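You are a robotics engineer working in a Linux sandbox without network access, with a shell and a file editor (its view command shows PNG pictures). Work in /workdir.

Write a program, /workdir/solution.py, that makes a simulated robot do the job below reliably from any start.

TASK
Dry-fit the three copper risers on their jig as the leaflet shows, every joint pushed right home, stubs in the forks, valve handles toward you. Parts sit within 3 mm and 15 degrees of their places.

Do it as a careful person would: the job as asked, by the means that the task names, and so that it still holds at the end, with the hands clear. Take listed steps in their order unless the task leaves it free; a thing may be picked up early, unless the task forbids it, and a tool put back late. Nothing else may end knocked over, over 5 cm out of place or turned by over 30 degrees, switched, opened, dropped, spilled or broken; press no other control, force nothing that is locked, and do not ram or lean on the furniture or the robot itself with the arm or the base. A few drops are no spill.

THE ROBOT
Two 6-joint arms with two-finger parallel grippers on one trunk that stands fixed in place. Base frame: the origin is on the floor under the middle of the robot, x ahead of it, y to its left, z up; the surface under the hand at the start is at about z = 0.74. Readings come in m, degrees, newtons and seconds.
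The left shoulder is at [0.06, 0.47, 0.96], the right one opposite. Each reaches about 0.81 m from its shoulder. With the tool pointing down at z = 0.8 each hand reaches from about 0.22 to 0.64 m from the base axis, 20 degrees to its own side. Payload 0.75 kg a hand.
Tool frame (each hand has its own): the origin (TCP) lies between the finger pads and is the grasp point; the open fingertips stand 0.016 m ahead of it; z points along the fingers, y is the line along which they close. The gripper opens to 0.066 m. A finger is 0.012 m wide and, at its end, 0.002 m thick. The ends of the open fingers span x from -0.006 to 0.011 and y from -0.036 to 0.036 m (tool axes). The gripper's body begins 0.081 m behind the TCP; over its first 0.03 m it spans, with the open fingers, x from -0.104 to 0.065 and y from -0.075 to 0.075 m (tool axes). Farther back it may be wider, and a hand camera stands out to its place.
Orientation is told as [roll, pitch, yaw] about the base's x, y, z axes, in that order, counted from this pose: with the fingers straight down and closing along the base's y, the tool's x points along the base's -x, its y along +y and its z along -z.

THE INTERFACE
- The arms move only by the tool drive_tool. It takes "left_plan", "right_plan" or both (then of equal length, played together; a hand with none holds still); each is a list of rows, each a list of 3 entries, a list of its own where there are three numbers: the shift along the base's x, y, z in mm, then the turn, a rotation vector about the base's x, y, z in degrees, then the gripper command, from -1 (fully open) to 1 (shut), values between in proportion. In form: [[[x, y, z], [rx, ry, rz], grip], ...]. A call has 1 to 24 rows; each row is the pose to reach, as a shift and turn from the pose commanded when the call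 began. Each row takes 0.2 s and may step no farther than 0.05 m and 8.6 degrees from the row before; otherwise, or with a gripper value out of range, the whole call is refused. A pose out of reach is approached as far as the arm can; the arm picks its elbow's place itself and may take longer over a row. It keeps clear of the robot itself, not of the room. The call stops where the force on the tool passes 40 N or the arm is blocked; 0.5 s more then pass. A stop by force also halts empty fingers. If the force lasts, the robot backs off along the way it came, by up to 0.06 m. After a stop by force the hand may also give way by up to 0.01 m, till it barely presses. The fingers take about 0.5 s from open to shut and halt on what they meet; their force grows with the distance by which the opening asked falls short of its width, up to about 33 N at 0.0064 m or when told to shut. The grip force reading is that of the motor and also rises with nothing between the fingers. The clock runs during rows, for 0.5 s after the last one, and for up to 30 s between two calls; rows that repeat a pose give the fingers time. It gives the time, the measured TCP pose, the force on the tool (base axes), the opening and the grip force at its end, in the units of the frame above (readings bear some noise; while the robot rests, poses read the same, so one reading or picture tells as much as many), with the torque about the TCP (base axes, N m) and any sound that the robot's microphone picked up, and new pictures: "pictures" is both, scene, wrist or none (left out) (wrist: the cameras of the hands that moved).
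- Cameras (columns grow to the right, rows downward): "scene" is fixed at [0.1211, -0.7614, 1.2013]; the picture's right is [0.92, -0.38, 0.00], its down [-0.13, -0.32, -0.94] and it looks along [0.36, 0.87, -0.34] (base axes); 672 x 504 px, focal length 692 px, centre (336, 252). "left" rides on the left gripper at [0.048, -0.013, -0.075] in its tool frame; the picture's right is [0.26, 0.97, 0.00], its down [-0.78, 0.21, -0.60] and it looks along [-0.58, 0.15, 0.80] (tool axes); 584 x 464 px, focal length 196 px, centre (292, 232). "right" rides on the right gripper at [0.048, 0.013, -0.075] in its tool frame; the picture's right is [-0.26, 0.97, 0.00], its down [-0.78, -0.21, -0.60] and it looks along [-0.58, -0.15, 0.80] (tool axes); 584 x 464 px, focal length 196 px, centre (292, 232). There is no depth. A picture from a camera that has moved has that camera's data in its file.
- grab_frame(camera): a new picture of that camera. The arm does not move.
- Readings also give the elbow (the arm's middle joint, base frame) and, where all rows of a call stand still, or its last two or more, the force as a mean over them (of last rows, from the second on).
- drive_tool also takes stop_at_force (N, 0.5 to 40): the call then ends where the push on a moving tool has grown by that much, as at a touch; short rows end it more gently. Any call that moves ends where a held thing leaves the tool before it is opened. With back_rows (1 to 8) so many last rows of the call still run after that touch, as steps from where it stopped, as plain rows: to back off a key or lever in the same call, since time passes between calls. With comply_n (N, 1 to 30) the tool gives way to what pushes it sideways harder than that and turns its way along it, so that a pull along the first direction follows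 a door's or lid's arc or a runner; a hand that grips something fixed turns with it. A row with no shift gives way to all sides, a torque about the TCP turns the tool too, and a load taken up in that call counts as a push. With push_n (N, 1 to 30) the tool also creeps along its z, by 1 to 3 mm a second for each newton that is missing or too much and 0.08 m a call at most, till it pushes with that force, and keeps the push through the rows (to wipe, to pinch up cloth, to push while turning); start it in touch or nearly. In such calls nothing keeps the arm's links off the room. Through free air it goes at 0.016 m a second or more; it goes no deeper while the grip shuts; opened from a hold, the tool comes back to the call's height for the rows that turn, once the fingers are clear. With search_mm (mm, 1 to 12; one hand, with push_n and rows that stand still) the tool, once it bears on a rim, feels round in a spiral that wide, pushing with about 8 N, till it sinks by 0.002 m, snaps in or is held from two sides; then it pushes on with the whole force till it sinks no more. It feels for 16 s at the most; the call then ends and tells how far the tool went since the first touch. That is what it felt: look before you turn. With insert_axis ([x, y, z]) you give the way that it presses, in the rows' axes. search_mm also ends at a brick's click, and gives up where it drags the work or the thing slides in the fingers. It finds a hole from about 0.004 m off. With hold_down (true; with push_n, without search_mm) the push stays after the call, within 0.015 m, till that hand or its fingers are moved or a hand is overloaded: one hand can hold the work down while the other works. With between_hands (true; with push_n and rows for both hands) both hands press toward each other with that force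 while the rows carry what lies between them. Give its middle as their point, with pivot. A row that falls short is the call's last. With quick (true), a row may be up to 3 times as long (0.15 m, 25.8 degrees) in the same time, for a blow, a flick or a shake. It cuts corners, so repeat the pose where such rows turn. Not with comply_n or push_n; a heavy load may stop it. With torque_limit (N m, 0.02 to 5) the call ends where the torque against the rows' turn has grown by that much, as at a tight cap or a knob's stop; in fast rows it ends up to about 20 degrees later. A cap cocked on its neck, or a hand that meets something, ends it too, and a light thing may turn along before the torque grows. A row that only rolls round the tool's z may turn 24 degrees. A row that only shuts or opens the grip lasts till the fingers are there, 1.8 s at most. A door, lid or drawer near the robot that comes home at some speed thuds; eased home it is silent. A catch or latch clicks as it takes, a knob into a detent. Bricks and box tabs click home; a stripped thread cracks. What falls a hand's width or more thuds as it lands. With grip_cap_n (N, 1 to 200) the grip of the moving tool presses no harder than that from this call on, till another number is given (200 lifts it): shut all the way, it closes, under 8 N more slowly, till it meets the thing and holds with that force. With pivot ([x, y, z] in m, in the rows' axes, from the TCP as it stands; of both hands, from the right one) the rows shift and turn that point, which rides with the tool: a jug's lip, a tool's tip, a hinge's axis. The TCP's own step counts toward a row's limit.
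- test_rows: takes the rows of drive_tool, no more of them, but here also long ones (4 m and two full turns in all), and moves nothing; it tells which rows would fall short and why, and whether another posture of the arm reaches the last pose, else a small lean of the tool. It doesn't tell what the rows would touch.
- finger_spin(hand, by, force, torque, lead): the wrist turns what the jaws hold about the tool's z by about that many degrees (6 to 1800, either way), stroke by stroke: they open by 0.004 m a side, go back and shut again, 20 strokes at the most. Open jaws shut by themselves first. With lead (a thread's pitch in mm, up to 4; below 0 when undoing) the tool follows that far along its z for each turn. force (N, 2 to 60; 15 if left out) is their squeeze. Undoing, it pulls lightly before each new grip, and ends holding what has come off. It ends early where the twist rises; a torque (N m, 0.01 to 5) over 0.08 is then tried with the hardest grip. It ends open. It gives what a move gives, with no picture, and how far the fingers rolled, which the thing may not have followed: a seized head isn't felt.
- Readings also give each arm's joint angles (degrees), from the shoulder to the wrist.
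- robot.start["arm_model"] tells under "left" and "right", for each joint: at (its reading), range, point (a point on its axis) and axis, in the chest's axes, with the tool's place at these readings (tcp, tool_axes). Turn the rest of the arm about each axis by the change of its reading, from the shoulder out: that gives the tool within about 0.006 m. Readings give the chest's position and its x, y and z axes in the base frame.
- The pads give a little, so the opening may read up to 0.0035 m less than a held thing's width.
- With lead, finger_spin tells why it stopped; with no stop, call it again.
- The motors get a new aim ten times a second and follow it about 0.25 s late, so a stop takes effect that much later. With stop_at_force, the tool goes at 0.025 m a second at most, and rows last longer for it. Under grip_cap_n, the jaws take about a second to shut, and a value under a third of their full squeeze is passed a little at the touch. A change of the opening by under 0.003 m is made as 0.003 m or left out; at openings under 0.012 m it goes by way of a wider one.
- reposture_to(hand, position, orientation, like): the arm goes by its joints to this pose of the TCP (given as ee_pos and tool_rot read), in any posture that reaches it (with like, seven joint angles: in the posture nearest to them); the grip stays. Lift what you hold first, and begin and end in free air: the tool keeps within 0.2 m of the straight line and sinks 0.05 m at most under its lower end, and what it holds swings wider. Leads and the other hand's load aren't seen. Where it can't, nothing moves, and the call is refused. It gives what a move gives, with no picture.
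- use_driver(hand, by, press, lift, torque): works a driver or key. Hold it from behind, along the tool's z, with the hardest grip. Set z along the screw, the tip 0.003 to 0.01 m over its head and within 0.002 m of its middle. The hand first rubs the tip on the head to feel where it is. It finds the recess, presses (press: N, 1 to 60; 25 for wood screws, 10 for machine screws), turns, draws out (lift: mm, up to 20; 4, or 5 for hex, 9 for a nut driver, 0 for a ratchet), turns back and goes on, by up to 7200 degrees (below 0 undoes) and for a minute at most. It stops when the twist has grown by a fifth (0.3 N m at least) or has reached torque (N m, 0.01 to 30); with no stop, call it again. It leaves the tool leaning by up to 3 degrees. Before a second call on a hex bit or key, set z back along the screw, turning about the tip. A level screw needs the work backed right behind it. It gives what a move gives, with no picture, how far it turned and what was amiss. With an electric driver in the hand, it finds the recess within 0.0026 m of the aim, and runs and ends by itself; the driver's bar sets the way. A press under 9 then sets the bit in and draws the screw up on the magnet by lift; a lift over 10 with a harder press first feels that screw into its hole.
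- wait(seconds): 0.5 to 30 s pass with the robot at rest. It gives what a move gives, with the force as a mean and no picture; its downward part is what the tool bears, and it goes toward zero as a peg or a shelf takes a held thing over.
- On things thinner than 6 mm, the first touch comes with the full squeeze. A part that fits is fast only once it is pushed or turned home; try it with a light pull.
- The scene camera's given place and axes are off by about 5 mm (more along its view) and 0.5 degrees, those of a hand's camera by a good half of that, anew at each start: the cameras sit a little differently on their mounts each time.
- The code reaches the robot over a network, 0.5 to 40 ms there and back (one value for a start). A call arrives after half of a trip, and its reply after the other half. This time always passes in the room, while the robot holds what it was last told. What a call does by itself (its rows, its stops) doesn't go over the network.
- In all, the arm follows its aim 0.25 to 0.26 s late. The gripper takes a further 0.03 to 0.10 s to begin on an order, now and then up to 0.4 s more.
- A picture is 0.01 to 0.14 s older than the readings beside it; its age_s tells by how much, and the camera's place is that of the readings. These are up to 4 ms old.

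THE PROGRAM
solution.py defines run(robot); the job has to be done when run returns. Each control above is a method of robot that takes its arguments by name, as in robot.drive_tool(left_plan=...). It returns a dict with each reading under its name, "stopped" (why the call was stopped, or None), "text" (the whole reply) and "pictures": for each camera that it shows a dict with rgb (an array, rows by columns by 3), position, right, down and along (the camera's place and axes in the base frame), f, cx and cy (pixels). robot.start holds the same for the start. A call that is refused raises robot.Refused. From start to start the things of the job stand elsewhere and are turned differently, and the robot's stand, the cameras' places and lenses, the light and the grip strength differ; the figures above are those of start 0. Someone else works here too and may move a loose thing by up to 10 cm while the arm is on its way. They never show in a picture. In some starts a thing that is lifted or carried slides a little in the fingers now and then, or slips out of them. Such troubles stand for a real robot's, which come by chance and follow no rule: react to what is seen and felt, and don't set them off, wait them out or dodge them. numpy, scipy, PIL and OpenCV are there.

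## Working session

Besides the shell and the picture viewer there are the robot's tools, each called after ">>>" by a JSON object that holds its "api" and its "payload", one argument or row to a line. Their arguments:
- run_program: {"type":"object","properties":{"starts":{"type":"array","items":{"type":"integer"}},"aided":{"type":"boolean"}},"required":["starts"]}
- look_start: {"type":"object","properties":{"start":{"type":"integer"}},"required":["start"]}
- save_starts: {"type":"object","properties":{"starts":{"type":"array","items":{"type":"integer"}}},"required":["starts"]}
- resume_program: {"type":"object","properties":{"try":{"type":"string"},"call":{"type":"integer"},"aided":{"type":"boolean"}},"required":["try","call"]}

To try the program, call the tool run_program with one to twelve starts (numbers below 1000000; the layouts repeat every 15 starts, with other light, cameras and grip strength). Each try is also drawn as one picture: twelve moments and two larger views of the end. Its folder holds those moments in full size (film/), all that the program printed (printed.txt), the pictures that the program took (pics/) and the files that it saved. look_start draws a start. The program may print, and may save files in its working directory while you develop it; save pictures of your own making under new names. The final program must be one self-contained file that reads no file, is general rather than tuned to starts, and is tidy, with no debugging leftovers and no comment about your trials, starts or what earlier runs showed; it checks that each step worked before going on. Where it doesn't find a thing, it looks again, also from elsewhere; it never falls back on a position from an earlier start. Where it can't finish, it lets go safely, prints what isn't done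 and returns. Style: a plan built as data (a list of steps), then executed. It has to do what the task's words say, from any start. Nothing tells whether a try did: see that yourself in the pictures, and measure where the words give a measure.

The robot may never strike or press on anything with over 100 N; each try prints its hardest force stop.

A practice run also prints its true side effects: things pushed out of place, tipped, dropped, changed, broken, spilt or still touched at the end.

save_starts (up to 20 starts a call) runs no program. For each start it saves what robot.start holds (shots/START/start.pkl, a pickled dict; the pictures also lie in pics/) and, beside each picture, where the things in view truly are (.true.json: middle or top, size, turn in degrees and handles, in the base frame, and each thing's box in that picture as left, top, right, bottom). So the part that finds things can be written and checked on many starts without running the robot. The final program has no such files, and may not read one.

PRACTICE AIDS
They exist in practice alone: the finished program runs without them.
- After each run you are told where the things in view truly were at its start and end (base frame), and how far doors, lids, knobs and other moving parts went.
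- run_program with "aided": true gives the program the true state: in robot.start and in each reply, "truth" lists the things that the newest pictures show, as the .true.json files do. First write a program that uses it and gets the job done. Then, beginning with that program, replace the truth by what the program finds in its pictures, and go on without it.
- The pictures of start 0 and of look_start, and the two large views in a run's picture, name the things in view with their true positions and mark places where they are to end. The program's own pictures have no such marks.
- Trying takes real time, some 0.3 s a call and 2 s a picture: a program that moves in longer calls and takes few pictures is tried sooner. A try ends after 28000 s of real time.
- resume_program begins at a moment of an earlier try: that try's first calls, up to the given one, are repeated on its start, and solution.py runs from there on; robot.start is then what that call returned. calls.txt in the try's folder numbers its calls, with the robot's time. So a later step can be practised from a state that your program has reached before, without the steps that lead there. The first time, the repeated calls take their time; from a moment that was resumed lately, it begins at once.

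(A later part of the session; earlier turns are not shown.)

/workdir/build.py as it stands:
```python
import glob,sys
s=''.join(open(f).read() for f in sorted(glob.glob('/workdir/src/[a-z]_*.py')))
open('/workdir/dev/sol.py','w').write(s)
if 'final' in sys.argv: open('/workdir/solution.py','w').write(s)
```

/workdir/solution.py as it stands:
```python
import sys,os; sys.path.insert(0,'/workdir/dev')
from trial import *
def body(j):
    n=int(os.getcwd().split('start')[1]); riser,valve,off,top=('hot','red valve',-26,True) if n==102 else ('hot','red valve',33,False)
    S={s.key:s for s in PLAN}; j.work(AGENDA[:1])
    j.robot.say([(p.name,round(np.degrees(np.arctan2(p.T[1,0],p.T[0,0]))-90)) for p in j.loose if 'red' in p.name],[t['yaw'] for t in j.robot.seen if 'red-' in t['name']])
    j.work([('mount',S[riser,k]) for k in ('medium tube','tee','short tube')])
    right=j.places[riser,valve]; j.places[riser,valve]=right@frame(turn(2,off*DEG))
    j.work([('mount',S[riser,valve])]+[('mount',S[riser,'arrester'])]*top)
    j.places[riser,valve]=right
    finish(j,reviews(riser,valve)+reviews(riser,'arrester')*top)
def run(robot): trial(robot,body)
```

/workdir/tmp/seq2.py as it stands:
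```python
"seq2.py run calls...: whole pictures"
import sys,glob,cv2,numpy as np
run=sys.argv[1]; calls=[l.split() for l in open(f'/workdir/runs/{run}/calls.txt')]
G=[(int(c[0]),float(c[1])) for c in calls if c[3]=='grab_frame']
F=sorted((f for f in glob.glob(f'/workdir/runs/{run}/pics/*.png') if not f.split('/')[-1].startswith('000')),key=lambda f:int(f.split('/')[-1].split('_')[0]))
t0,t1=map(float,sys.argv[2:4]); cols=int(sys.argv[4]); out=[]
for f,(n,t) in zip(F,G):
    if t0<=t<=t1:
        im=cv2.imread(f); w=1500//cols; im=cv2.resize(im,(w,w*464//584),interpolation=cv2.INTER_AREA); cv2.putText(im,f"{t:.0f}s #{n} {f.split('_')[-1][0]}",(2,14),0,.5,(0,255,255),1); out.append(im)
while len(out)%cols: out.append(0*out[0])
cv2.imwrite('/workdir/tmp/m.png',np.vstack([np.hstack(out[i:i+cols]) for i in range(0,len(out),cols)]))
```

```bash
cd /workdir; for r in 055_start102 055_start63; do echo $r; grep -m1 "red valve'" runs/$r/exp.txt | cut -c1-100; awk '/== mount hot short/{f=1} f{print}' runs/$r/exp.txt | grep -E "fault|==|lay|RECOV" | sed -E 's/medi\([^)]*\) //; s/clock.*//' | cut -c1-230 | head -42; done
```

```text
055_start102
[68 178s] [('red valve', -247)] [112.0]
[165 463s] == mount hot short tube -> [] 
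[203 581s]      lay [-0.1 -1.   0.5]
[210 592s]   fault None 0.77 0.68 shor[0.3 1.0 -0.3|0 -3 0] red [-1.1 1.3 -0.3|-1 -2 1] rel 0.5 tee(587,80,845 t1 y-89) shor(594,81,880 t2 y44) red (583,86,914 t2 y-115)
[210 592s] == mount hot red valve -> [] 
[235 665s]      lay [ 0.3  0.  -0.5]
[242 677s]   fault None 0.70 0.62 red [-0.1 0.7 -1.1|-0 -1 0] arre[-0.8 0.7 -0.7|1 0 0] rel 0.2 tee(587,80,845 t0 y-89) shor(595,80,879 t0 y44) red (584,85,914 t1 y-116)
[242 677s] == mount hot arrester -> [] 
[250 705s]   fault amiss 0.72 0.75 shor[-0.3 0.2 -0.8|1 2 -0] red [0.6 5.8 -1.0|0 -1 -26] rel 0.1 tee(587,80,845 t0 y-89) shor(595,80,879 t0 y44) red (584,85,914 t1 y-116)
[260 738s]   fault amiss 0.70 0.75 shor[0.1 0.2 -0.6|-0 -1 -0] red [0.4 5.2 -0.1|0 -1 -25] rel 0.6 tee(587,80,845 t0 y-89) shor(595,80,879 t0 y44) red (584,85,914 t1 y-116)
[260 738s] == review hot red valve -> ['refit'] 
[272 780s]      lay [0.5 1.2 1.1]
[281 814s]      lay [ 0.2  0.2 -0.3]
[288 825s]   fault None 0.79 0.67 shor[-0.1 1.1 -1.4|-0 -2 0] red [-1.6 0.7 -0.7|1 -2 0] rel 1.2 tee(587,78,845 t1 y-81) shor(594,79,880 t2 y59) red (582,79,914 t2 y-90)
[288 825s] == refit hot red valve -> ['review'] 
[297 855s]   fault None 0.71 0.75 shor[-0.3 0.2 -0.5|1 3 0] red [-1.6 0.4 -1.0|0 -2 0] rel -0.1 tee(587,78,845 t1 y-81) shor(594,79,880 t2 y59) red (582,79,914 t2 y-90)
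[297 855s] == review hot red valve -> [] 
[305 884s]   fault amiss 0.72 0.53 red [-1.3 -0.1 -1.5|0 -2 1] arre[-3.2 -0.5 -0.6|-0 -2 0] rel 0.5 tee(587,78,845 t1 y-81) shor(594,79,880 t2 y59) red (582,79,914 t2 y-90)
[313 913s]   fault amiss 0.73 0.63 red [-1.5 -0.7 -1.0|0 -2 0] arre[-3.5 -0.6 -0.3|0 -2 -0] rel 0.4 tee(587,78,845 t1 y-81) shor(594,79,880 t2 y59) red (582,79,914 t2 y-90)
[313 913s] == review hot arrester -> ['refit'] 
[328 967s]      lay [ 0.4 -0.6 -0.6]
[335 978s]   fault amiss 0.77 0.63 red [-5.9 3.2 -1.3|-2 -6 -1] arre[-10.8 4.1 0.6|-0 -4 -1] rel 1.0 tee(585,80,845 t3 y-82) shor(591,82,880 t5 y58) red (577,83,913 t6 y-91)
[335 978s] == refit hot arrester -> ['review'] 
[343 1002s]   fault amiss 0.33 0.35 red [0.5 -0.2 -0.0|8 -2 -14] arre[0.0 0.0 0.0|0 0 0] rel -0.7 tee(585,80,845 t3 y-82) shor(591,82,880 t5 y58) red (577,83,913 t6 y-91)
[351 1028s]   fault amiss 0.70 0.55 red [-6.8 2.1 -1.4|-1 -6 -0] arre[-12.2 3.3 0.1|-2 -5 -0] rel 0.6 tee(585,80,845 t3 y-82) shor(591,82,880 t5 y58) red (577,83,913 t6 y-91)
[351 1028s] == review hot arrester -> ['refit'] 
[365 1082s]      lay [-0.  -0.4 -1.9]
[368 1089s]      lay [ 0.5  0.2 -2.1]
[373 1097s]   fault amiss 0.76 0.61 red [-4.8 1.8 -1.3|-1 -4 -1] arre[-7.9 1.8 -0.3|0 -3 -1] rel 0.4 tee(585,79,845 t3 y-82) shor(591,81,880 t3 y58) red (579,81,913 t4 y-91)
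[373 1097s] == refit hot arrester -> ['review'] 
[381 1122s]   fault amiss 0.69 0.50 red [-5.0 1.9 -0.9|-0 -4 -0] arre[-8.5 2.3 0.2|-2 -4 -1] rel 0.4 tee(585,79,845 t3 y-82) shor(591,81,880 t3 y58) red (579,81,913 t4 y-91)
[389 1149s]   fault amiss 0.75 0.58 red [-5.0 1.1 -0.5|-0 -4 -1] arre[-8.3 1.4 0.6|-0 -4 -1] rel 0.4 tee(585,79,845 t3 y-82) shor(591,81,880 t3 y58) red (579,81,913 t4 y-91)
[389 1149s] == review hot arrester -> ['refit'] 
[405 1201s]      lay [-0.2 -0.5 -2.2]
[412 1212s]   fault amiss 0.71 0.59 red [-3.2 0.2 -1.3|0 -3 0] arre[-5.9 -0.4 -0.6|1 -3 0] rel 0.2 tee(586,79,845 t2 y-82) shor(593,80,880 t3 y59) red (580,79,913 t4 y-90)
[412 1212s] == refit hot arrester -> ['review'] 
[419 1237s]   fault amiss 0.72 0.55 red [-3.4 0.5 -1.4|1 -4 0] arre[-6.8 0.3 -0.4|1 -3 0] rel 0.5 tee(586,79,845 t2 y-82) shor(593,80,880 t3 y59) red (580,79,913 t4 y-90)
[426 1261s]   fault amiss 0.75 0.63 red [-3.9 -0.3 -0.0|1 -3 0] arre[-7.2 -0.6 0.9|1 -4 0] rel 0.4 tee(586,79,845 t2 y-82) shor(593,80,880 t3 y59) red (580,79,913 t4 y-90)
[426 1261s] == review hot arrester -> ['refit'] 
[426 1261s] RECOVER None None
[426 1261s] == recovered, missing [] 
055_start63
[67 168s] [('red valve', -238)] [122.0]
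[174 479s] == mount hot short tube -> [] 
[213 604s]      lay [ 0.1 -0.   0.1]
[220 616s]   fault amiss 0.74 0.76 shor[-1.1 -1.2 -0.0|2 1 -0] red [-1.7 -1.7 -0.2|2 -2 -1] rel 0.3 tee(537,30,845 t1 y-90) shor(544,29,880 t1 y125) red (534,23,914 t2 y-58)
[220 616s] == mount hot red valve -> ['review'] 
[228 642s]   fault amiss 0.75 0.78 shor[-1.1 -1.4 0.1|-0 -2 0] red [-1.8 -1.9 -0.1|2 -2 -0] rel 0.3 tee(537,30,845 t1 y-90) shor(544,29,880 t1 y125) red (534,23,914 t2 y-58)
[236 672s]   fault amiss 0.70 0.77 shor[-0.9 -1.1 -0.4|1 0 -0] red [-1.6 -1.8 -0.1|2 -2 -1] rel 0.8 tee(537,30,845 t1 y-90) shor(544,29,880 t1 y125) red (534,23,914 t2 y-58)
[236 672s] == review hot red valve -> ['refit'] 
[247 715s]      lay [ 0.7 -0.5 -0.2]
[254 728s]   fault amiss 0.77 0.76 shor[-2.3 -1.5 0.1|1 -0 0] red [-3.8 -2.6 -0.4|2 -3 0] rel 0.2 tee(536,29,845 t2 y-90) shor(542,29,880 t3 y125) red (531,22,913 t4 y-57)
[254 728s] == refit hot red valve -> ['review'] 
[262 754s]   fault amiss 0.70 0.76 shor[-2.4 -1.5 0.5|-1 0 0] red [-3.9 -2.3 -1.3|2 -3 0] rel -1.0 tee(536,29,845 t2 y-90) shor(542,29,880 t3 y125) red (531,22,913 t4 y-57)
[270 784s]   fault amiss 0.62 0.79 shor[-2.4 -1.7 -0.4|-1 -1 -0] red [-4.0 -2.8 -0.6|2 -3 0] rel 0.6 tee(536,29,845 t2 y-90) shor(542,29,880 t3 y125) red (531,22,913 t4 y-57)
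[270 784s] == review hot red valve -> ['refit'] 
[283 830s]      lay [-0.3  0.2 -0.1]
[290 842s]   fault amiss 0.73 0.75 shor[-2.6 -2.4 0.2|2 0 0] red [-4.0 -3.8 -0.6|3 -3 0] rel 0.0 tee(536,29,845 t2 y-90) shor(542,28,880 t3 y125) red (531,21,913 t4 y-57)
[290 842s] == refit hot red valve -> ['review'] 
[298 868s]   fault amiss 0.69 0.77 shor[-2.9 -2.2 -0.4|2 -0 -0] red [-4.0 -3.9 -0.5|3 -3 0] rel 0.8 tee(536,29,845 t2 y-90) shor(542,28,880 t3 y125) red (531,21,913 t4 y-57)
[306 899s]   fault amiss 0.71 0.77 shor[-2.2 -2.2 -0.9|1 -4 0] red [-3.8 -3.5 -0.6|3 -3 -0] rel 1.1 tee(536,29,845 t2 y-90) shor(542,28,880 t3 y125) red (531,21,913 t4 y-57)
[306 899s] == review hot red valve -> ['refit'] 
[316 935s]      lay [-0.6 -0.2  0.4]
[323 946s]   fault amiss 0.68 0.71 shor[-2.6 -2.9 0.2|1 -1 0] red [-4.1 -4.3 -0.3|3 -3 0] rel 0.3 tee(536,29,845 t3 y-89) shor(542,28,880 t3 y125) red (531,20,913 t4 y-56)
[323 946s] == refit hot red valve -> ['review'] 
[331 973s]   fault amiss 0.70 0.76 shor[-2.8 -2.6 0.1|1 0 0] red [-4.0 -4.5 -0.4|3 -3 1] rel 0.4 tee(536,29,845 t3 y-89) shor(542,28,880 t3 y125) red (531,20,913 t4 y-56)
[339 1001s]   fault amiss 0.57 0.76 shor[-3.3 1.5 -0.4|6 0 -0] red [-4.0 -4.6 -0.7|3 -3 1] rel 1.1 tee(536,29,845 t3 y-89) shor(542,28,880 t3 y125) red (531,20,913 t4 y-56)
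[339 1002s] == review hot red valve -> ['refit'] 
[347 1031s]   fault amiss 0.73 0.78 shor[-2.2 -2.7 -1.0|3 -4 0] red [-2.1 -10.4 -0.5|2 -4 33] rel 1.4 tee(536,29,845 t3 y-89) shor(542,28,880 t3 y125) red (531,20,913 t4 y-56)
[355 1059s]   fault amiss 0.69 0.74 shor[-2.4 -3.2 -0.5|1 -0 -0] red [-2.0 -10.9 -0.8|3 -4 33] rel 0.6 tee(536,29,845 t3 y-89) shor(542,28,880 t3 y125) red (531,20,913 t4 y-56)
[355 1060s] == review hot red valve -> ['refit'] 
[364 1099s]      lay [-0.   0.2  0.3]
[372 1134s]      lay [-0.4 -0.2 -0.1]
[379 1146s]   fault amiss 0.69 0.74 shor[-2.0 0.9 -0.7|0 -1 -0] red [-3.4 0.1 -0.4|-0 -3 -0] rel 1.0 tee(536,31,845 t1 y-98) shor(543,30,880 t2 y107) red (530,31,914 t3 y-91)
[379 1146s] == refit hot red valve -> ['review'] 
[387 1172s]   fault amiss 0.77 0.75 shor[-2.1 0.5 -1.3|1 -0 -0] red [-3.4 0.6 -1.0|-0 -4 -0] rel 1.0 tee(536,31,845 t1 y-98) shor(543,30,880 t2 y107) red (530,31,914 t3 y-91)
[394 1198s]   fault amiss 0.72 0.76 shor[-1.7 0.2 -0.4|-0 1 -0] red [-3.2 0.3 -0.2|-0 -4 -0] rel 0.9 tee(536,31,845 t1 y-98) shor(543,30,880 t2 y107) red (530,31,914 t3 y-91)
[394 1198s] == review hot red valve -> ['refit'] 
[410 1250s]      lay [-0.1  0.3 -0.6]
[417 1261s]   fault amiss 0.64 0.72 shor[-0.4 0.2 -1.2|-2 2 0] red [-5.2 1.0 -1.5|-1 -3 -0] rel 0.2 tee(535,32,845 t2 y-98) shor(542,31,880 t3 y107) red (529,31,913 t3 y-90)
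[417 1262s] == refit hot red valve -> ['review'] 
[424 1284s]   fault amiss 0.76 0.76 shor[-3.0 0.7 -0.6|-0 -5 -0] red [-4.8 1.4 -0.4|-0 -3 -0] rel 0.9 tee(535,32,845 t2 y-98) shor(542,31,880 t3 y107) red (529,31,913 t3 y-90)
[431 1308s]   fault amiss 0.78 0.79 shor[-3.1 0.4 -1.0|-0 -0 0] red [-4.7 0.4 -0.8|-0 -4 0] rel 0.8 tee(535,32,845 t2 y-98) shor(542,31,880 t3 y107) red (529,31,913 t3 y-90)
[431 1308s] == review hot red valve -> ['refit'] 
[444 1356s]      lay [-0.2  0.6 -0.4]
```

```bash
cd /workdir; python3 build.py final; python3 -m py_compile solution.py && awk 'length>125' solution.py | wc -l; wc -l solution.py; grep -c "dev/\|trial" solution.py; rm -rf tmp/src_056; cp -r src tmp/src_056; cp solution.py tmp/final_056.py; pgrep -fa "tmp/" | head -3
```

```text
0
2343 solution.py
0
```

>>> {"api": "run_program", "payload": {
  "starts": [106,107,108,109,110,111],
  "aided": false
}}

```text
start 106: the program ran to its end; ended at 2224 s after 1140 calls; force stops 0; side effects: none; picture: runs/056_start106/film.png
truly, at the start (base frame, m): medium cut tube middle [0.408, 0.272, 0.778], turned 90.0 degrees; medium cut tube middle [0.456, 0.318, 0.778], turned 90.0 degrees; medium cut tube middle [0.504, 0.272, 0.778], turned 90.0 degrees; bright copper tee middle [0.35, 0.274, 0.749], turned -171.0 degrees; bright copper tee middle [0.287, -0.006, 0.749], turned 170.0 degrees; bright copper elbow middle [0.407, 0.137, 0.749], turned 164.0 degrees; long cut tube middle [0.572, -0.093, 0.748], turned 0.0 degrees; bright end cap middle [0.336, 0.027, 0.747], turned 146.0 degrees; long cut tube middle [0.517, -0.097, 0.754], turned 44.0 degrees; bright end cap middle [0.603, 0.079, 0.747], turned 141.0 degrees; long cut tube middle [0.396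, -0.084, 0.748], turned 0.0 degrees; bright end cap middle [0.263, 0.226, 0.747], turned -124.0 degrees; short cut tube middle [0.282, 0.298, 0.762], turned 43.0 degrees; short cut tube middle [0.352, 0.161, 0.762], turned 134.0 degrees; red-handled ball valve middle [0.296, 0.095, 0.765], turned 99.0 degrees; water hammer arrester middle [0.471, 0.375, 0.78], turned -93.0 degrees
truly, at the end (base frame, m): medium cut tube middle [0.545, 0.18, 0.8], turned -91.0 degrees; medium cut tube middle [0.545, 0.1, 0.8], turned -30.0 degrees; medium cut tube middle [0.546, 0.02, 0.797], turned 1.0 degrees; bright copper tee middle [0.537, 0.1, 0.845], turned -91.0 degrees; bright copper tee middle [0.537, 0.18, 0.845], turned -90.0 degrees; bright copper elbow middle [0.536, 0.02, 0.836], turned 90.0 degrees; long cut tube middle [0.483, 0.02, 0.845], turned -85.0 degrees; bright end cap middle [0.442, 0.02, 0.844], turned -89.0 degrees; long cut tube middle [0.485, 0.18, 0.845], turned -90.0 degrees; bright end cap middle [0.445, 0.101, 0.845], turned 90.0 degrees; long cut tube middle [0.486, 0.101, 0.845], turned -92.0 degrees; bright end cap middle [0.444, 0.179, 0.845], turned -90.0 degrees; short cut tube middle [0.545, 0.18, 0.879], turned -164.0 degrees; short cut tube middle [0.545, 0.1, 0.879], turned -149.0 degrees; red-handled ball valve middle [0.534, 0.18, 0.914], turned -91.0 degrees; water hammer arrester middle [0.545, 0.1, 0.966], turned 161.0 degrees
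   0 s: survey
 166 s: tow
 166 s: make_room
 213 s: mount medium tube of the cold riser
 282 s: mount medium tube of the hot riser
 352 s: mount medium tube of the return riser
 425 s: mount tee of the cold riser
 479 s: mount tee of the hot riser
 585 s: mount elbow of the return riser
 696 s: make_room
 696 s: mount long tube of the cold riser
 901 s: Trouble: the long tube of the cold riser does not go in
 914 s: review tee of the cold riser
 938 s: mount long tube of the cold riser
1018 s: mount long tube of the hot riser
1164 s: mount long tube of the return riser
1285 s: mount cap of the cold riser
1358 s: mount cap of the hot riser
1428 s: mount cap of the return riser
1489 s: mount short tube of the cold riser
1541 s: mount short tube of the hot riser
1599 s: mount blue valve of the cold riser
1680 s: mount red valve of the hot riser
1688 s: Trouble: the left arm finds no clear way
1688 s: make_room
1688 s: mount red valve of the hot riser
1755 s: mount arrester of the cold riser
1813 s: review arrester of the cold riser
1836 s: mount arrester of the hot riser
1924 s: review blue valve of the cold riser
1952 s: review red valve of the hot riser
1979 s: review arrester of the cold riser
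2010 s: review arrester of the hot riser
2034 s: review cap of the cold riser
2085 s: nudge cap of the cold riser
2126 s: review arrester of the cold riser
2147 s: review cap of the cold riser
2170 s: review cap of the hot riser
2194 s: review cap of the return riser
All three risers are fitted and checked.

start 107: the program ran to its end; ended at 2860 s after 1307 calls; force stops 0; side effects: none; picture: runs/056_start107/film.png
truly, at the start (base frame, m): medium cut tube middle [0.458, 0.272, 0.778], turned 90.0 degrees; medium cut tube middle [0.506, 0.318, 0.778], turned 90.0 degrees; medium cut tube middle [0.554, 0.272, 0.778], turned 90.0 degrees; bright copper tee middle [0.374, 0.252, 0.749], turned 175.0 degrees; bright copper tee middle [0.329, -0.097, 0.749], turned -178.0 degrees; bright copper elbow middle [0.385, 0.118, 0.749], turned 141.0 degrees; long cut tube middle [0.663, -0.114, 0.748], turned -20.0 degrees; bright end cap middle [0.447, 0.092, 0.747], turned -97.0 degrees; long cut tube middle [0.558, -0.094, 0.754], turned -178.0 degrees; bright end cap middle [0.473, 0.227, 0.747], turned -150.0 degrees; long cut tube middle [0.451, -0.081, 0.748], turned -17.0 degrees; bright end cap middle [0.335, -0.032, 0.747], turned 71.0 degrees; short cut tube middle [0.431, 0.177, 0.762], turned -96.0 degrees; short cut tube middle [0.471, 0.164, 0.762], turned 20.0 degrees; red-handled ball valve middle [0.434, 0.043, 0.765], turned 117.0 degrees; water hammer arrester middle [0.603, 0.232, 0.78], turned -126.0 degrees
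truly, at the end (base frame, m): medium cut tube middle [0.595, 0.1, 0.8], turned 4.0 degrees; medium cut tube middle [0.595, 0.18, 0.8], turned -12.0 degrees; medium cut tube middle [0.596, 0.02, 0.797], turned 165.0 degrees; bright copper tee middle [0.587, 0.18, 0.845], turned -90.0 degrees; bright copper tee middle [0.587, 0.1, 0.845], turned 90.0 degrees; bright copper elbow middle [0.587, 0.02, 0.836], turned 90.0 degrees; long cut tube middle [0.533, 0.02, 0.845], turned 89.0 degrees; bright end cap middle [0.494, 0.1, 0.845], turned 90.0 degrees; long cut tube middle [0.534, 0.18, 0.845], turned -131.0 degrees; bright end cap middle [0.492, 0.02, 0.844], turned 90.0 degrees; long cut tube middle [0.535, 0.1, 0.845], turned 124.0 degrees; bright end cap middle [0.493, 0.179, 0.845], turned -89.0 degrees; short cut tube middle [0.595, 0.18, 0.879], turned -33.0 degrees; short cut tube middle [0.595, 0.1, 0.879], turned 52.0 degrees; red-handled ball valve middle [0.583, 0.18, 0.914], turned -90.0 degrees; water hammer arrester middle [0.594, 0.1, 0.966], turned -81.0 degrees
   0 s: survey
  94 s: Trouble: the jig is not to be seen
  94 s: survey
 268 s: tow
 268 s: make_room
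 268 s: mount medium tube of the cold riser
 355 s: mount medium tube of the hot riser
 425 s: mount medium tube of the return riser
 546 s: mount tee of the cold riser
 633 s: mount tee of the hot riser
 688 s: mount elbow of the return riser
 736 s: Trouble: a short tube is not where it was
 768 s: make_room
 768 s: mount elbow of the return riser
 847 s: make_room
 847 s: mount long tube of the cold riser
 980 s: mount long tube of the hot riser
 980 s: Trouble: a short tube is not where it was
1022 s: make_room
1108 s: make_room
1145 s: mount long tube of the hot riser
1349 s: mount long tube of the return riser
1349 s: Trouble: a cap is not where it was
1388 s: make_room
1388 s: mount long tube of the return riser
1388 s: Trouble: a short tube is not where it was
1540 s: make_room
1540 s: mount long tube of the return riser
1640 s: review long tube of the return riser
1658 s: mount cap of the cold riser
1734 s: review cap of the cold riser
1756 s: mount cap of the hot riser
1832 s: mount cap of the return riser
1904 s: review cap of the return riser
1925 s: mount short tube of the cold riser
1988 s: mount short tube of the hot riser
2049 s: mount blue valve of the cold riser
2101 s: mount red valve of the hot riser
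2185 s: mount arrester of the cold riser
2268 s: mount arrester of the hot riser
2325 s: review blue valve of the cold riser
2380 s: review red valve of the hot riser
2407 s: review arrester of the cold riser
2440 s: review arrester of the hot riser
2467 s: review cap of the cold riser
2520 s: nudge cap of the cold riser
2554 s: review arrester of the cold riser
2580 s: review cap of the cold riser
2604 s: review cap of the hot riser
2626 s: review cap of the return riser
2673 s: refit cap of the return riser
2722 s: review cap of the return riser
2776 s: refit cap of the return riser
2831 s: review cap of the return riser
All three risers are fitted and checked.

start 108: the program ran to its end; ended at 2734 s after 1304 calls; force stops 0; side effects: none; picture: runs/056_start108/film.png
truly, at the start (base frame, m): medium cut tube middle [0.408, 0.122, 0.778], turned 90.0 degrees; medium cut tube middle [0.456, 0.168, 0.778], turned 90.0 degrees; medium cut tube middle [0.504, 0.122, 0.778], turned 90.0 degrees; bright copper tee middle [0.328, 0.077, 0.749], turned 174.0 degrees; bright copper tee middle [0.371, -0.265, 0.749], turned -176.0 degrees; bright copper elbow middle [0.407, -0.018, 0.749], turned 154.0 degrees; long cut tube middle [0.614, -0.269, 0.748], turned -14.0 degrees; bright end cap middle [0.275, 0.129, 0.747], turned 118.0 degrees; long cut tube middle [0.514, -0.245, 0.754], turned 35.0 degrees; bright end cap middle [0.266, -0.101, 0.747], turned -153.0 degrees; long cut tube middle [0.442, -0.24, 0.754], turned 0.0 degrees; bright end cap middle [0.305, -0.036, 0.747], turned 60.0 degrees; short cut tube middle [0.275, 0.228, 0.762], turned 177.0 degrees; short cut tube middle [0.309, -0.119, 0.762], turned 50.0 degrees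; red-handled ball valve middle [0.443, -0.145, 0.765], turned 122.0 degrees; water hammer arrester middle [0.624, 0.128, 0.78], turned 161.0 degrees
truly, at the end (base frame, m): medium cut tube middle [0.545, -0.05, 0.8], turned 127.0 degrees; medium cut tube middle [0.546, -0.13, 0.797], turned 103.0 degrees; medium cut tube middle [0.545, 0.03, 0.801], turned -8.0 degrees; bright copper tee middle [0.537, 0.031, 0.845], turned -90.0 degrees; bright copper tee middle [0.615, -0.021, 0.754], turned 135.0 degrees; bright copper elbow middle [0.537, -0.13, 0.836], turned 89.0 degrees; long cut tube middle [0.395, -0.085, 0.748], turned -57.0 degrees; bright end cap middle [0.443, 0.03, 0.845], turned 91.0 degrees; long cut tube middle [0.483, -0.129, 0.845], turned 35.0 degrees; bright end cap middle [0.442, -0.128, 0.843], turned -88.0 degrees; long cut tube middle [0.485, 0.03, 0.845], turned 19.0 degrees; bright end cap middle [0.342, -0.057, 0.749], turned 93.0 degrees; short cut tube middle [0.545, 0.032, 0.88], turned 42.0 degrees; short cut tube middle [0.649, 0.005, 0.748], turned -46.0 degrees; red-handled ball valve middle [0.346, 0.0, 0.765], turned -110.0 degrees; water hammer arrester middle [0.624, 0.128, 0.78], turned 161.0 degrees
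he cold riser
1006 s: mount cap of the hot riser
1070 s: mount cap of the return riser
1152 s: mount short tube of the cold riser
1213 s: mount short tube of the hot riser
1269 s: mount blue valve of the cold riser
1318 s: Trouble: a blue valve is turned otherwise than the map had it
1318 s: make_room
1318 s: mount blue valve of the cold riser
1345 s: Trouble: stopped in row 19 (right hand): the held thing left the tool; the commanded pose is now the measured one
1382 s: make_room
1382 s: mount blue valve of the cold riser
1461 s: Trouble: something is in the way at the joint
1509 s: Trouble: something is in the way at the joint
1603 s: Trouble: something is in the way at the joint
1655 s: Trouble: something is in the way at the joint
1686 s: Trouble: something is in the way at the joint
1803 s: Trouble: something is in the way at the joint
2117 s: Trouble: the blue valve of the cold riser does not go in
2131 s: review short tube of the cold riser
2179 s: refit short tube of the cold riser
2196 s: review tee of the cold riser
2240 s: refit tee of the cold riser
2254 s: review medium tube of the cold riser
2279 s: mount tee of the cold riser
2279 s: Trouble: no tee is to be found
2466 s: make_room
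2466 s: mount tee of the cold riser
2466 s: Trouble: a tee lies where no hand can take it
2511 s: make_room
2511 s: mount tee of the cold riser
2511 s: Trouble: a tee lies where no hand can take it
2555 s: make_room
2555 s: mount tee of the cold riser
2555 s: Trouble: a tee lies where no hand can take it
2601 s: make_room
2601 s: mount tee of the cold riser
2601 s: Trouble: a tee lies where no hand can take it
2649 s: make_room
2649 s: mount tee of the cold riser
2649 s: Trouble: a tee lies where no hand can take it
2693 s: make_room
2693 s: mount tee of the cold riser
2693 s: Trouble: a tee lies where no hand can take it
2734 s: make_room
Not done: mount tee of the cold riser
Not done: review tee of the cold riser
Not done: mount short tube of the cold riser
Not done: review short tube of the cold riser
Not done: mount blue valve of the cold riser
Not done: mount red valve of the hot riser
Not done: mount arrester of the cold riser
Not done: mount arrester of the hot riser
Not done: review blue valve of the cold riser
Not done: review red valve of the hot riser
Not done: review arrester of the cold riser
Not done: review arrester of the hot riser
Not done: review cap of the cold riser
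Not done: review cap of the hot riser
Not done: review cap of the return riser

start 109: the program ran to its end; ended at 2101 s after 964 calls; force stops 0; side effects: none; picture: runs/056_start109/film.png
truly, at the start (base frame, m): medium cut tube middle [0.458, 0.172, 0.778], turned 90.0 degrees; medium cut tube middle [0.506, 0.218, 0.778], turned 90.0 degrees; medium cut tube middle [0.554, 0.172, 0.778], turned 90.0 degrees; bright copper tee middle [0.372, 0.17, 0.749], turned -159.0 degrees; bright copper tee middle [0.358, -0.206, 0.749], turned 157.0 degrees; bright copper elbow middle [0.463, -0.001, 0.749], turned 140.0 degrees; long cut tube middle [0.662, -0.17, 0.748], turned 22.0 degrees; bright end cap middle [0.485, -0.085, 0.747], turned 32.0 degrees; long cut tube middle [0.407, -0.11, 0.748], turned 9.0 degrees; bright end cap middle [0.315, 0.13, 0.747], turned -131.0 degrees; long cut tube middle [0.458, -0.186, 0.748], turned 3.0 degrees; bright end cap middle [0.416, 0.014, 0.747], turned 6.0 degrees; short cut tube middle [0.434, 0.35, 0.762], turned 41.0 degrees; short cut tube middle [0.539, 0.273, 0.762], turned 80.0 degrees; red-handled ball valve middle [0.651, -0.034, 0.765], turned 15.0 degrees; water hammer arrester middle [0.409, 0.289, 0.78], turned -55.0 degrees
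truly, at the end (base frame, m): medium cut tube middle [0.595, 0.08, 0.8], turned 10.0 degrees; medium cut tube middle [0.595, 0.0, 0.8], turned 18.0 degrees; medium cut tube middle [0.596, -0.08, 0.797], turned -127.0 degrees; bright copper tee middle [0.587, 0.08, 0.845], turned -89.0 degrees; bright copper tee middle [0.587, 0.0, 0.845], turned 89.0 degrees; bright copper elbow middle [0.587, -0.08, 0.836], turned 90.0 degrees; long cut tube middle [0.535, 0.001, 0.845], turned -91.0 degrees; bright end cap middle [0.492, -0.08, 0.844], turned -89.0 degrees; long cut tube middle [0.535, 0.079, 0.845], turned -167.0 degrees; bright end cap middle [0.494, 0.001, 0.845], turned -91.0 degrees; long cut tube middle [0.534, -0.08, 0.845], turned 87.0 degrees; bright end cap middle [0.493, 0.079, 0.845], turned 92.0 degrees; short cut tube middle [0.595, 0.08, 0.879], turned -23.0 degrees; short cut tube middle [0.595, 0.0, 0.879], turned -18.0 degrees; red-handled ball valve middle [0.583, 0.08, 0.914], turned -88.0 degrees; water hammer arrester middle [0.594, 0.0, 0.966], turned -119.0 degrees
   0 s: survey
 172 s: tow
 213 s: tow
 330 s: tow
 330 s: make_room
 330 s: mount medium tube of the cold riser
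 439 s: review medium tube of the cold riser
 465 s: mount medium tube of the hot riser
 545 s: mount medium tube of the return riser
 646 s: mount tee of the cold riser
 750 s: mount tee of the hot riser
 802 s: mount elbow of the return riser
 802 s: Trouble: a blue valve is not where it was
 853 s: make_room
 853 s: mount elbow of the return riser
 890 s: Trouble: a elbow is not where it was
 915 s: make_room
 915 s: mount elbow of the return riser
 972 s: make_room
 972 s: mount long tube of the cold riser
1066 s: mount long tube of the hot riser
1150 s: mount long tube of the return riser
1260 s: mount cap of the cold riser
1326 s: mount cap of the hot riser
1411 s: mount cap of the return riser
1478 s: mount short tube of the cold riser
1538 s: mount short tube of the hot riser
1600 s: mount blue valve of the cold riser
1697 s: mount red valve of the hot riser
1800 s: mount arrester of the cold riser
1858 s: mount arrester of the hot riser
1924 s: review blue valve of the cold riser
1950 s: review red valve of the hot riser
1974 s: review arrester of the cold riser
2000 s: review arrester of the hot riser
2022 s: review cap of the cold riser
2046 s: review cap of the hot riser
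2070 s: review cap of the return riser
All three risers are fitted and checked.

start 110: the program ran to its end; ended at 2663 s after 1257 calls; force stops 0; side effects: none; picture: runs/056_start110/film.png
truly, at the start (base frame, m): medium cut tube middle [0.508, 0.222, 0.778], turned 90.0 degrees; medium cut tube middle [0.556, 0.268, 0.778], turned 90.0 degrees; medium cut tube middle [0.604, 0.222, 0.778], turned 90.0 degrees; bright copper tee middle [0.422, 0.128, 0.749], turned -142.0 degrees; bright copper tee middle [0.413, -0.131, 0.749], turned 177.0 degrees; bright copper elbow middle [0.478, 0.053, 0.749], turned 171.0 degrees; long cut tube middle [0.677, -0.165, 0.748], turned -11.0 degrees; bright end cap middle [0.517, 0.306, 0.747], turned 143.0 degrees; long cut tube middle [0.59, -0.14, 0.754], turned 0.0 degrees; bright end cap middle [0.423, -0.186, 0.747], turned -77.0 degrees; long cut tube middle [0.526, -0.142, 0.754], turned 14.0 degrees; bright end cap middle [0.445, -0.041, 0.747], turned -143.0 degrees; short cut tube middle [0.463, 0.326, 0.762], turned -16.0 degrees; short cut tube middle [0.42, 0.229, 0.762], turned -154.0 degrees; red-handled ball valve middle [0.48, -0.098, 0.765], turned 167.0 degrees; water hammer arrester middle [0.388, 0.335, 0.78], turned 104.0 degrees
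truly, at the end (base frame, m): medium cut tube middle [0.646, -0.03, 0.797], turned 30.0 degrees; medium cut tube middle [0.645, 0.05, 0.801], turned -18.0 degrees; medium cut tube middle [0.645, 0.13, 0.801], turned -14.0 degrees; bright copper tee middle [0.637, 0.13, 0.845], turned 90.0 degrees; bright copper tee middle [0.637, 0.05, 0.845], turned -90.0 degrees; bright copper elbow middle [0.637, -0.03, 0.836], turned 90.0 degrees; long cut tube middle [0.583, -0.03, 0.845], turned 88.0 degrees; bright end cap middle [0.544, 0.129, 0.845], turned 91.0 degrees; long cut tube middle [0.585, 0.129, 0.845], turned -88.0 degrees; bright end cap middle [0.542, -0.03, 0.844], turned 89.0 degrees; long cut tube middle [0.585, 0.05, 0.845], turned -89.0 degrees; bright end cap middle [0.543, 0.05, 0.845], turned 90.0 degrees; short cut tube middle [0.645, 0.13, 0.88], turned -144.0 degrees; short cut tube middle [0.645, 0.05, 0.88], turned 132.0 degrees; red-handled ball valve middle [0.49, -0.107, 0.765], turned 174.0 degrees; water hammer arrester middle [0.388, 0.335, 0.78], turned 104.0 degrees
   0 s: survey
 167 s: tow
 167 s: make_room
 167 s: mount medium tube of the cold riser
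 248 s: mount medium tube of the hot riser
 322 s: mount medium tube of the return riser
 430 s: mount tee of the cold riser
 540 s: mount tee of the hot riser
 560 s: Trouble: a blue valve is not where it was
 748 s: make_room
 748 s: mount tee of the hot riser
 899 s: mount elbow of the return riser
1003 s: make_room
1003 s: mount long tube of the cold riser
1125 s: mount long tube of the hot riser
1249 s: mount long tube of the return riser
1349 s: mount cap of the cold riser
1417 s: mount cap of the hot riser
1555 s: mount cap of the return riser
1626 s: review cap of the return riser
1648 s: mount short tube of the cold riser
1702 s: mount short tube of the hot riser
1763 s: mount blue valve of the cold riser
1763 s: Trouble: no blue valve is to be found
1961 s: make_room
1961 s: mount blue valve of the cold riser
2004 s: Trouble: a blue valve is turned otherwise than the map had it
2004 s: make_room
2004 s: mount blue valve of the cold riser
2206 s: Trouble: a blue valve is turned otherwise than the map had it
2206 s: make_room
2206 s: mount blue valve of the cold riser
2249 s: Trouble: a blue valve is turned otherwise than the map had it
2249 s: make_room
2249 s: mount blue valve of the cold riser
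2313 s: Trouble: a blue valve is turned otherwise than the map had it
2313 s: make_room
2313 s: mount blue valve of the cold riser
2567 s: Trouble: the blue valve does not come to hand
2567 s: make_room
2567 s: mount blue valve of the cold riser
2607 s: Trouble: left hand out of reach, approached as far as the arm can
2607 s: make_room
2607 s: mount blue valve of the cold riser
2631 s: Trouble: a blue valve is not where it was
2663 s: make_room
Not done: mount blue valve of the cold riser
Not done: mount red valve of the hot riser
Not done: mount arrester of the cold riser
Not done: mount arrester of the hot riser
Not done: review blue valve of the cold riser
Not done: review red valve of the hot riser
Not done: review arrester of the cold riser
Not done: review arrester of the hot riser
Not done: review cap of the cold riser
Not done: review cap of the hot riser
Not done: review cap of the return riser

start 111: the program ran to its end; ended at 2572 s after 1056 calls; force stops 0; side effects: none; picture: runs/056_start111/film.png
truly, at the start (base frame, m): medium cut tube middle [0.408, 0.172, 0.778], turned 90.0 degrees; medium cut tube middle [0.456, 0.218, 0.778], turned 90.0 degrees; medium cut tube middle [0.504, 0.172, 0.778], turned 90.0 degrees; bright copper tee middle [0.29, 0.131, 0.749], turned -154.0 degrees; bright copper tee middle [0.291, -0.084, 0.749], turned 169.0 degrees; bright copper elbow middle [0.38, -0.019, 0.749], turned 176.0 degrees; long cut tube middle [0.538, -0.19, 0.754], turned 0.0 degrees; bright end cap middle [0.546, 0.14, 0.747], turned 58.0 degrees; long cut tube middle [0.49, -0.19, 0.754], turned 0.0 degrees; bright end cap middle [0.433, -0.026, 0.747], turned 80.0 degrees; long cut tube middle [0.442,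 -0.19, 0.754], turned 0.0 degrees; bright end cap middle [0.425, 0.062, 0.747], turned 7.0 degrees; short cut tube middle [0.306, 0.251, 0.762], turned 70.0 degrees; short cut tube middle [0.437, 0.276, 0.762], turned -10.0 degrees; red-handled ball valve middle [0.385, -0.103, 0.765], turned -90.0 degrees; water hammer arrester middle [0.363, 0.21, 0.78], turned 49.0 degrees
truly, at the end (base frame, m): medium cut tube middle [0.545, 0.08, 0.8], turned 144.0 degrees; medium cut tube middle [0.546, -0.08, 0.797], turned -70.0 degrees; medium cut tube middle [0.545, 0.0, 0.8], turned 120.0 degrees; bright copper tee middle [0.537, 0.0, 0.845], turned -91.0 degrees; bright copper tee middle [0.537, 0.08, 0.845], turned 90.0 degrees; bright copper elbow middle [0.536, -0.08, 0.836], turned 89.0 degrees; long cut tube middle [0.483, -0.079, 0.845], turned 85.0 degrees; bright end cap middle [0.442, -0.079, 0.844], turned 90.0 degrees; long cut tube middle [0.484, 0.08, 0.845], turned -92.0 degrees; bright end cap middle [0.443, 0.001, 0.845], turned -91.0 degrees; long cut tube middle [0.484, 0.001, 0.845], turned -107.0 degrees; bright end cap middle [0.443, 0.079, 0.845], turned 90.0 degrees; short cut tube middle [0.545, 0.08, 0.879], turned 131.0 degrees; short cut tube middle [0.545, 0.0, 0.879], turned -163.0 degrees; red-handled ball valve middle [0.534, 0.08, 0.914], turned -91.0 degrees; water hammer arrester middle [0.544, 0.08, 0.966], turned -15.0 degrees
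   0 s: survey
 169 s: tow
 169 s: make_room
 226 s: mount medium tube of the cold riser
 295 s: mount medium tube of the hot riser
 362 s: mount medium tube of the return riser
 475 s: mount tee of the cold riser
 489 s: Trouble: a tee is not where it was
 520 s: make_room
 520 s: mount tee of the cold riser
 596 s: mount tee of the hot riser
 668 s: Trouble: stopped in row 7 (left hand): the held thing left the tool; the commanded pose is now the measured one
 866 s: make_room
 866 s: mount tee of the hot riser
 866 s: Trouble: no tee is to be found
 943 s: make_room
 982 s: mount tee of the hot riser
1030 s: Trouble: a elbow is not where it was
1214 s: make_room
1214 s: mount tee of the hot riser
1241 s: Trouble: a tee is not where it was
1283 s: make_room
1283 s: mount tee of the hot riser
1319 s: Trouble: stopped in row 7 (right hand): the held thing left the tool; the commanded pose is now the measured one
1372 s: make_room
1372 s: mount tee of the hot riser
1439 s: mount elbow of the return riser
1512 s: make_room
1512 s: mount long tube of the cold riser
1598 s: review long tube of the cold riser
1617 s: mount long tube of the hot riser
1744 s: mount long tube of the return riser
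1810 s: mount cap of the cold riser
1882 s: mount cap of the hot riser
1960 s: mount cap of the return riser
2024 s: mount short tube of the cold riser
2084 s: mount short tube of the hot riser
2139 s: mount blue valve of the cold riser
2198 s: mount red valve of the hot riser
2262 s: mount arrester of the cold riser
2324 s: mount arrester of the hot riser
2384 s: review blue valve of the cold riser
2411 s: review red valve of the hot riser
2439 s: review arrester of the cold riser
2465 s: review arrester of the hot riser
2490 s: review cap of the cold riser
2517 s: review cap of the hot riser
2540 s: review cap of the return riser
All three risers are fitted and checked.
```

```bash
cd /workdir
python3 tmp/seq2.py 056_start108 1270 1440 5
```

```text
(no output)
```

>>> {"api": "save_starts", "payload": {
  "starts": [106,107,108,109,110,111]
}}

```text
shots/106: start.pkl, pics/000_scene.true.json, pics/000_right.true.json, pics/000_left.true.json
shots/107: start.pkl, pics/000_scene.true.json, pics/000_right.true.json, pics/000_left.true.json
shots/108: start.pkl, pics/000_scene.true.json, pics/000_right.true.json, pics/000_left.true.json
shots/109: start.pkl, pics/000_scene.true.json, pics/000_right.true.json, pics/000_left.true.json
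shots/110: start.pkl, pics/000_scene.true.json, pics/000_right.true.json, pics/000_left.true.json
shots/111: start.pkl, pics/000_scene.true.json, pics/000_right.true.json, pics/000_left.true.json
```

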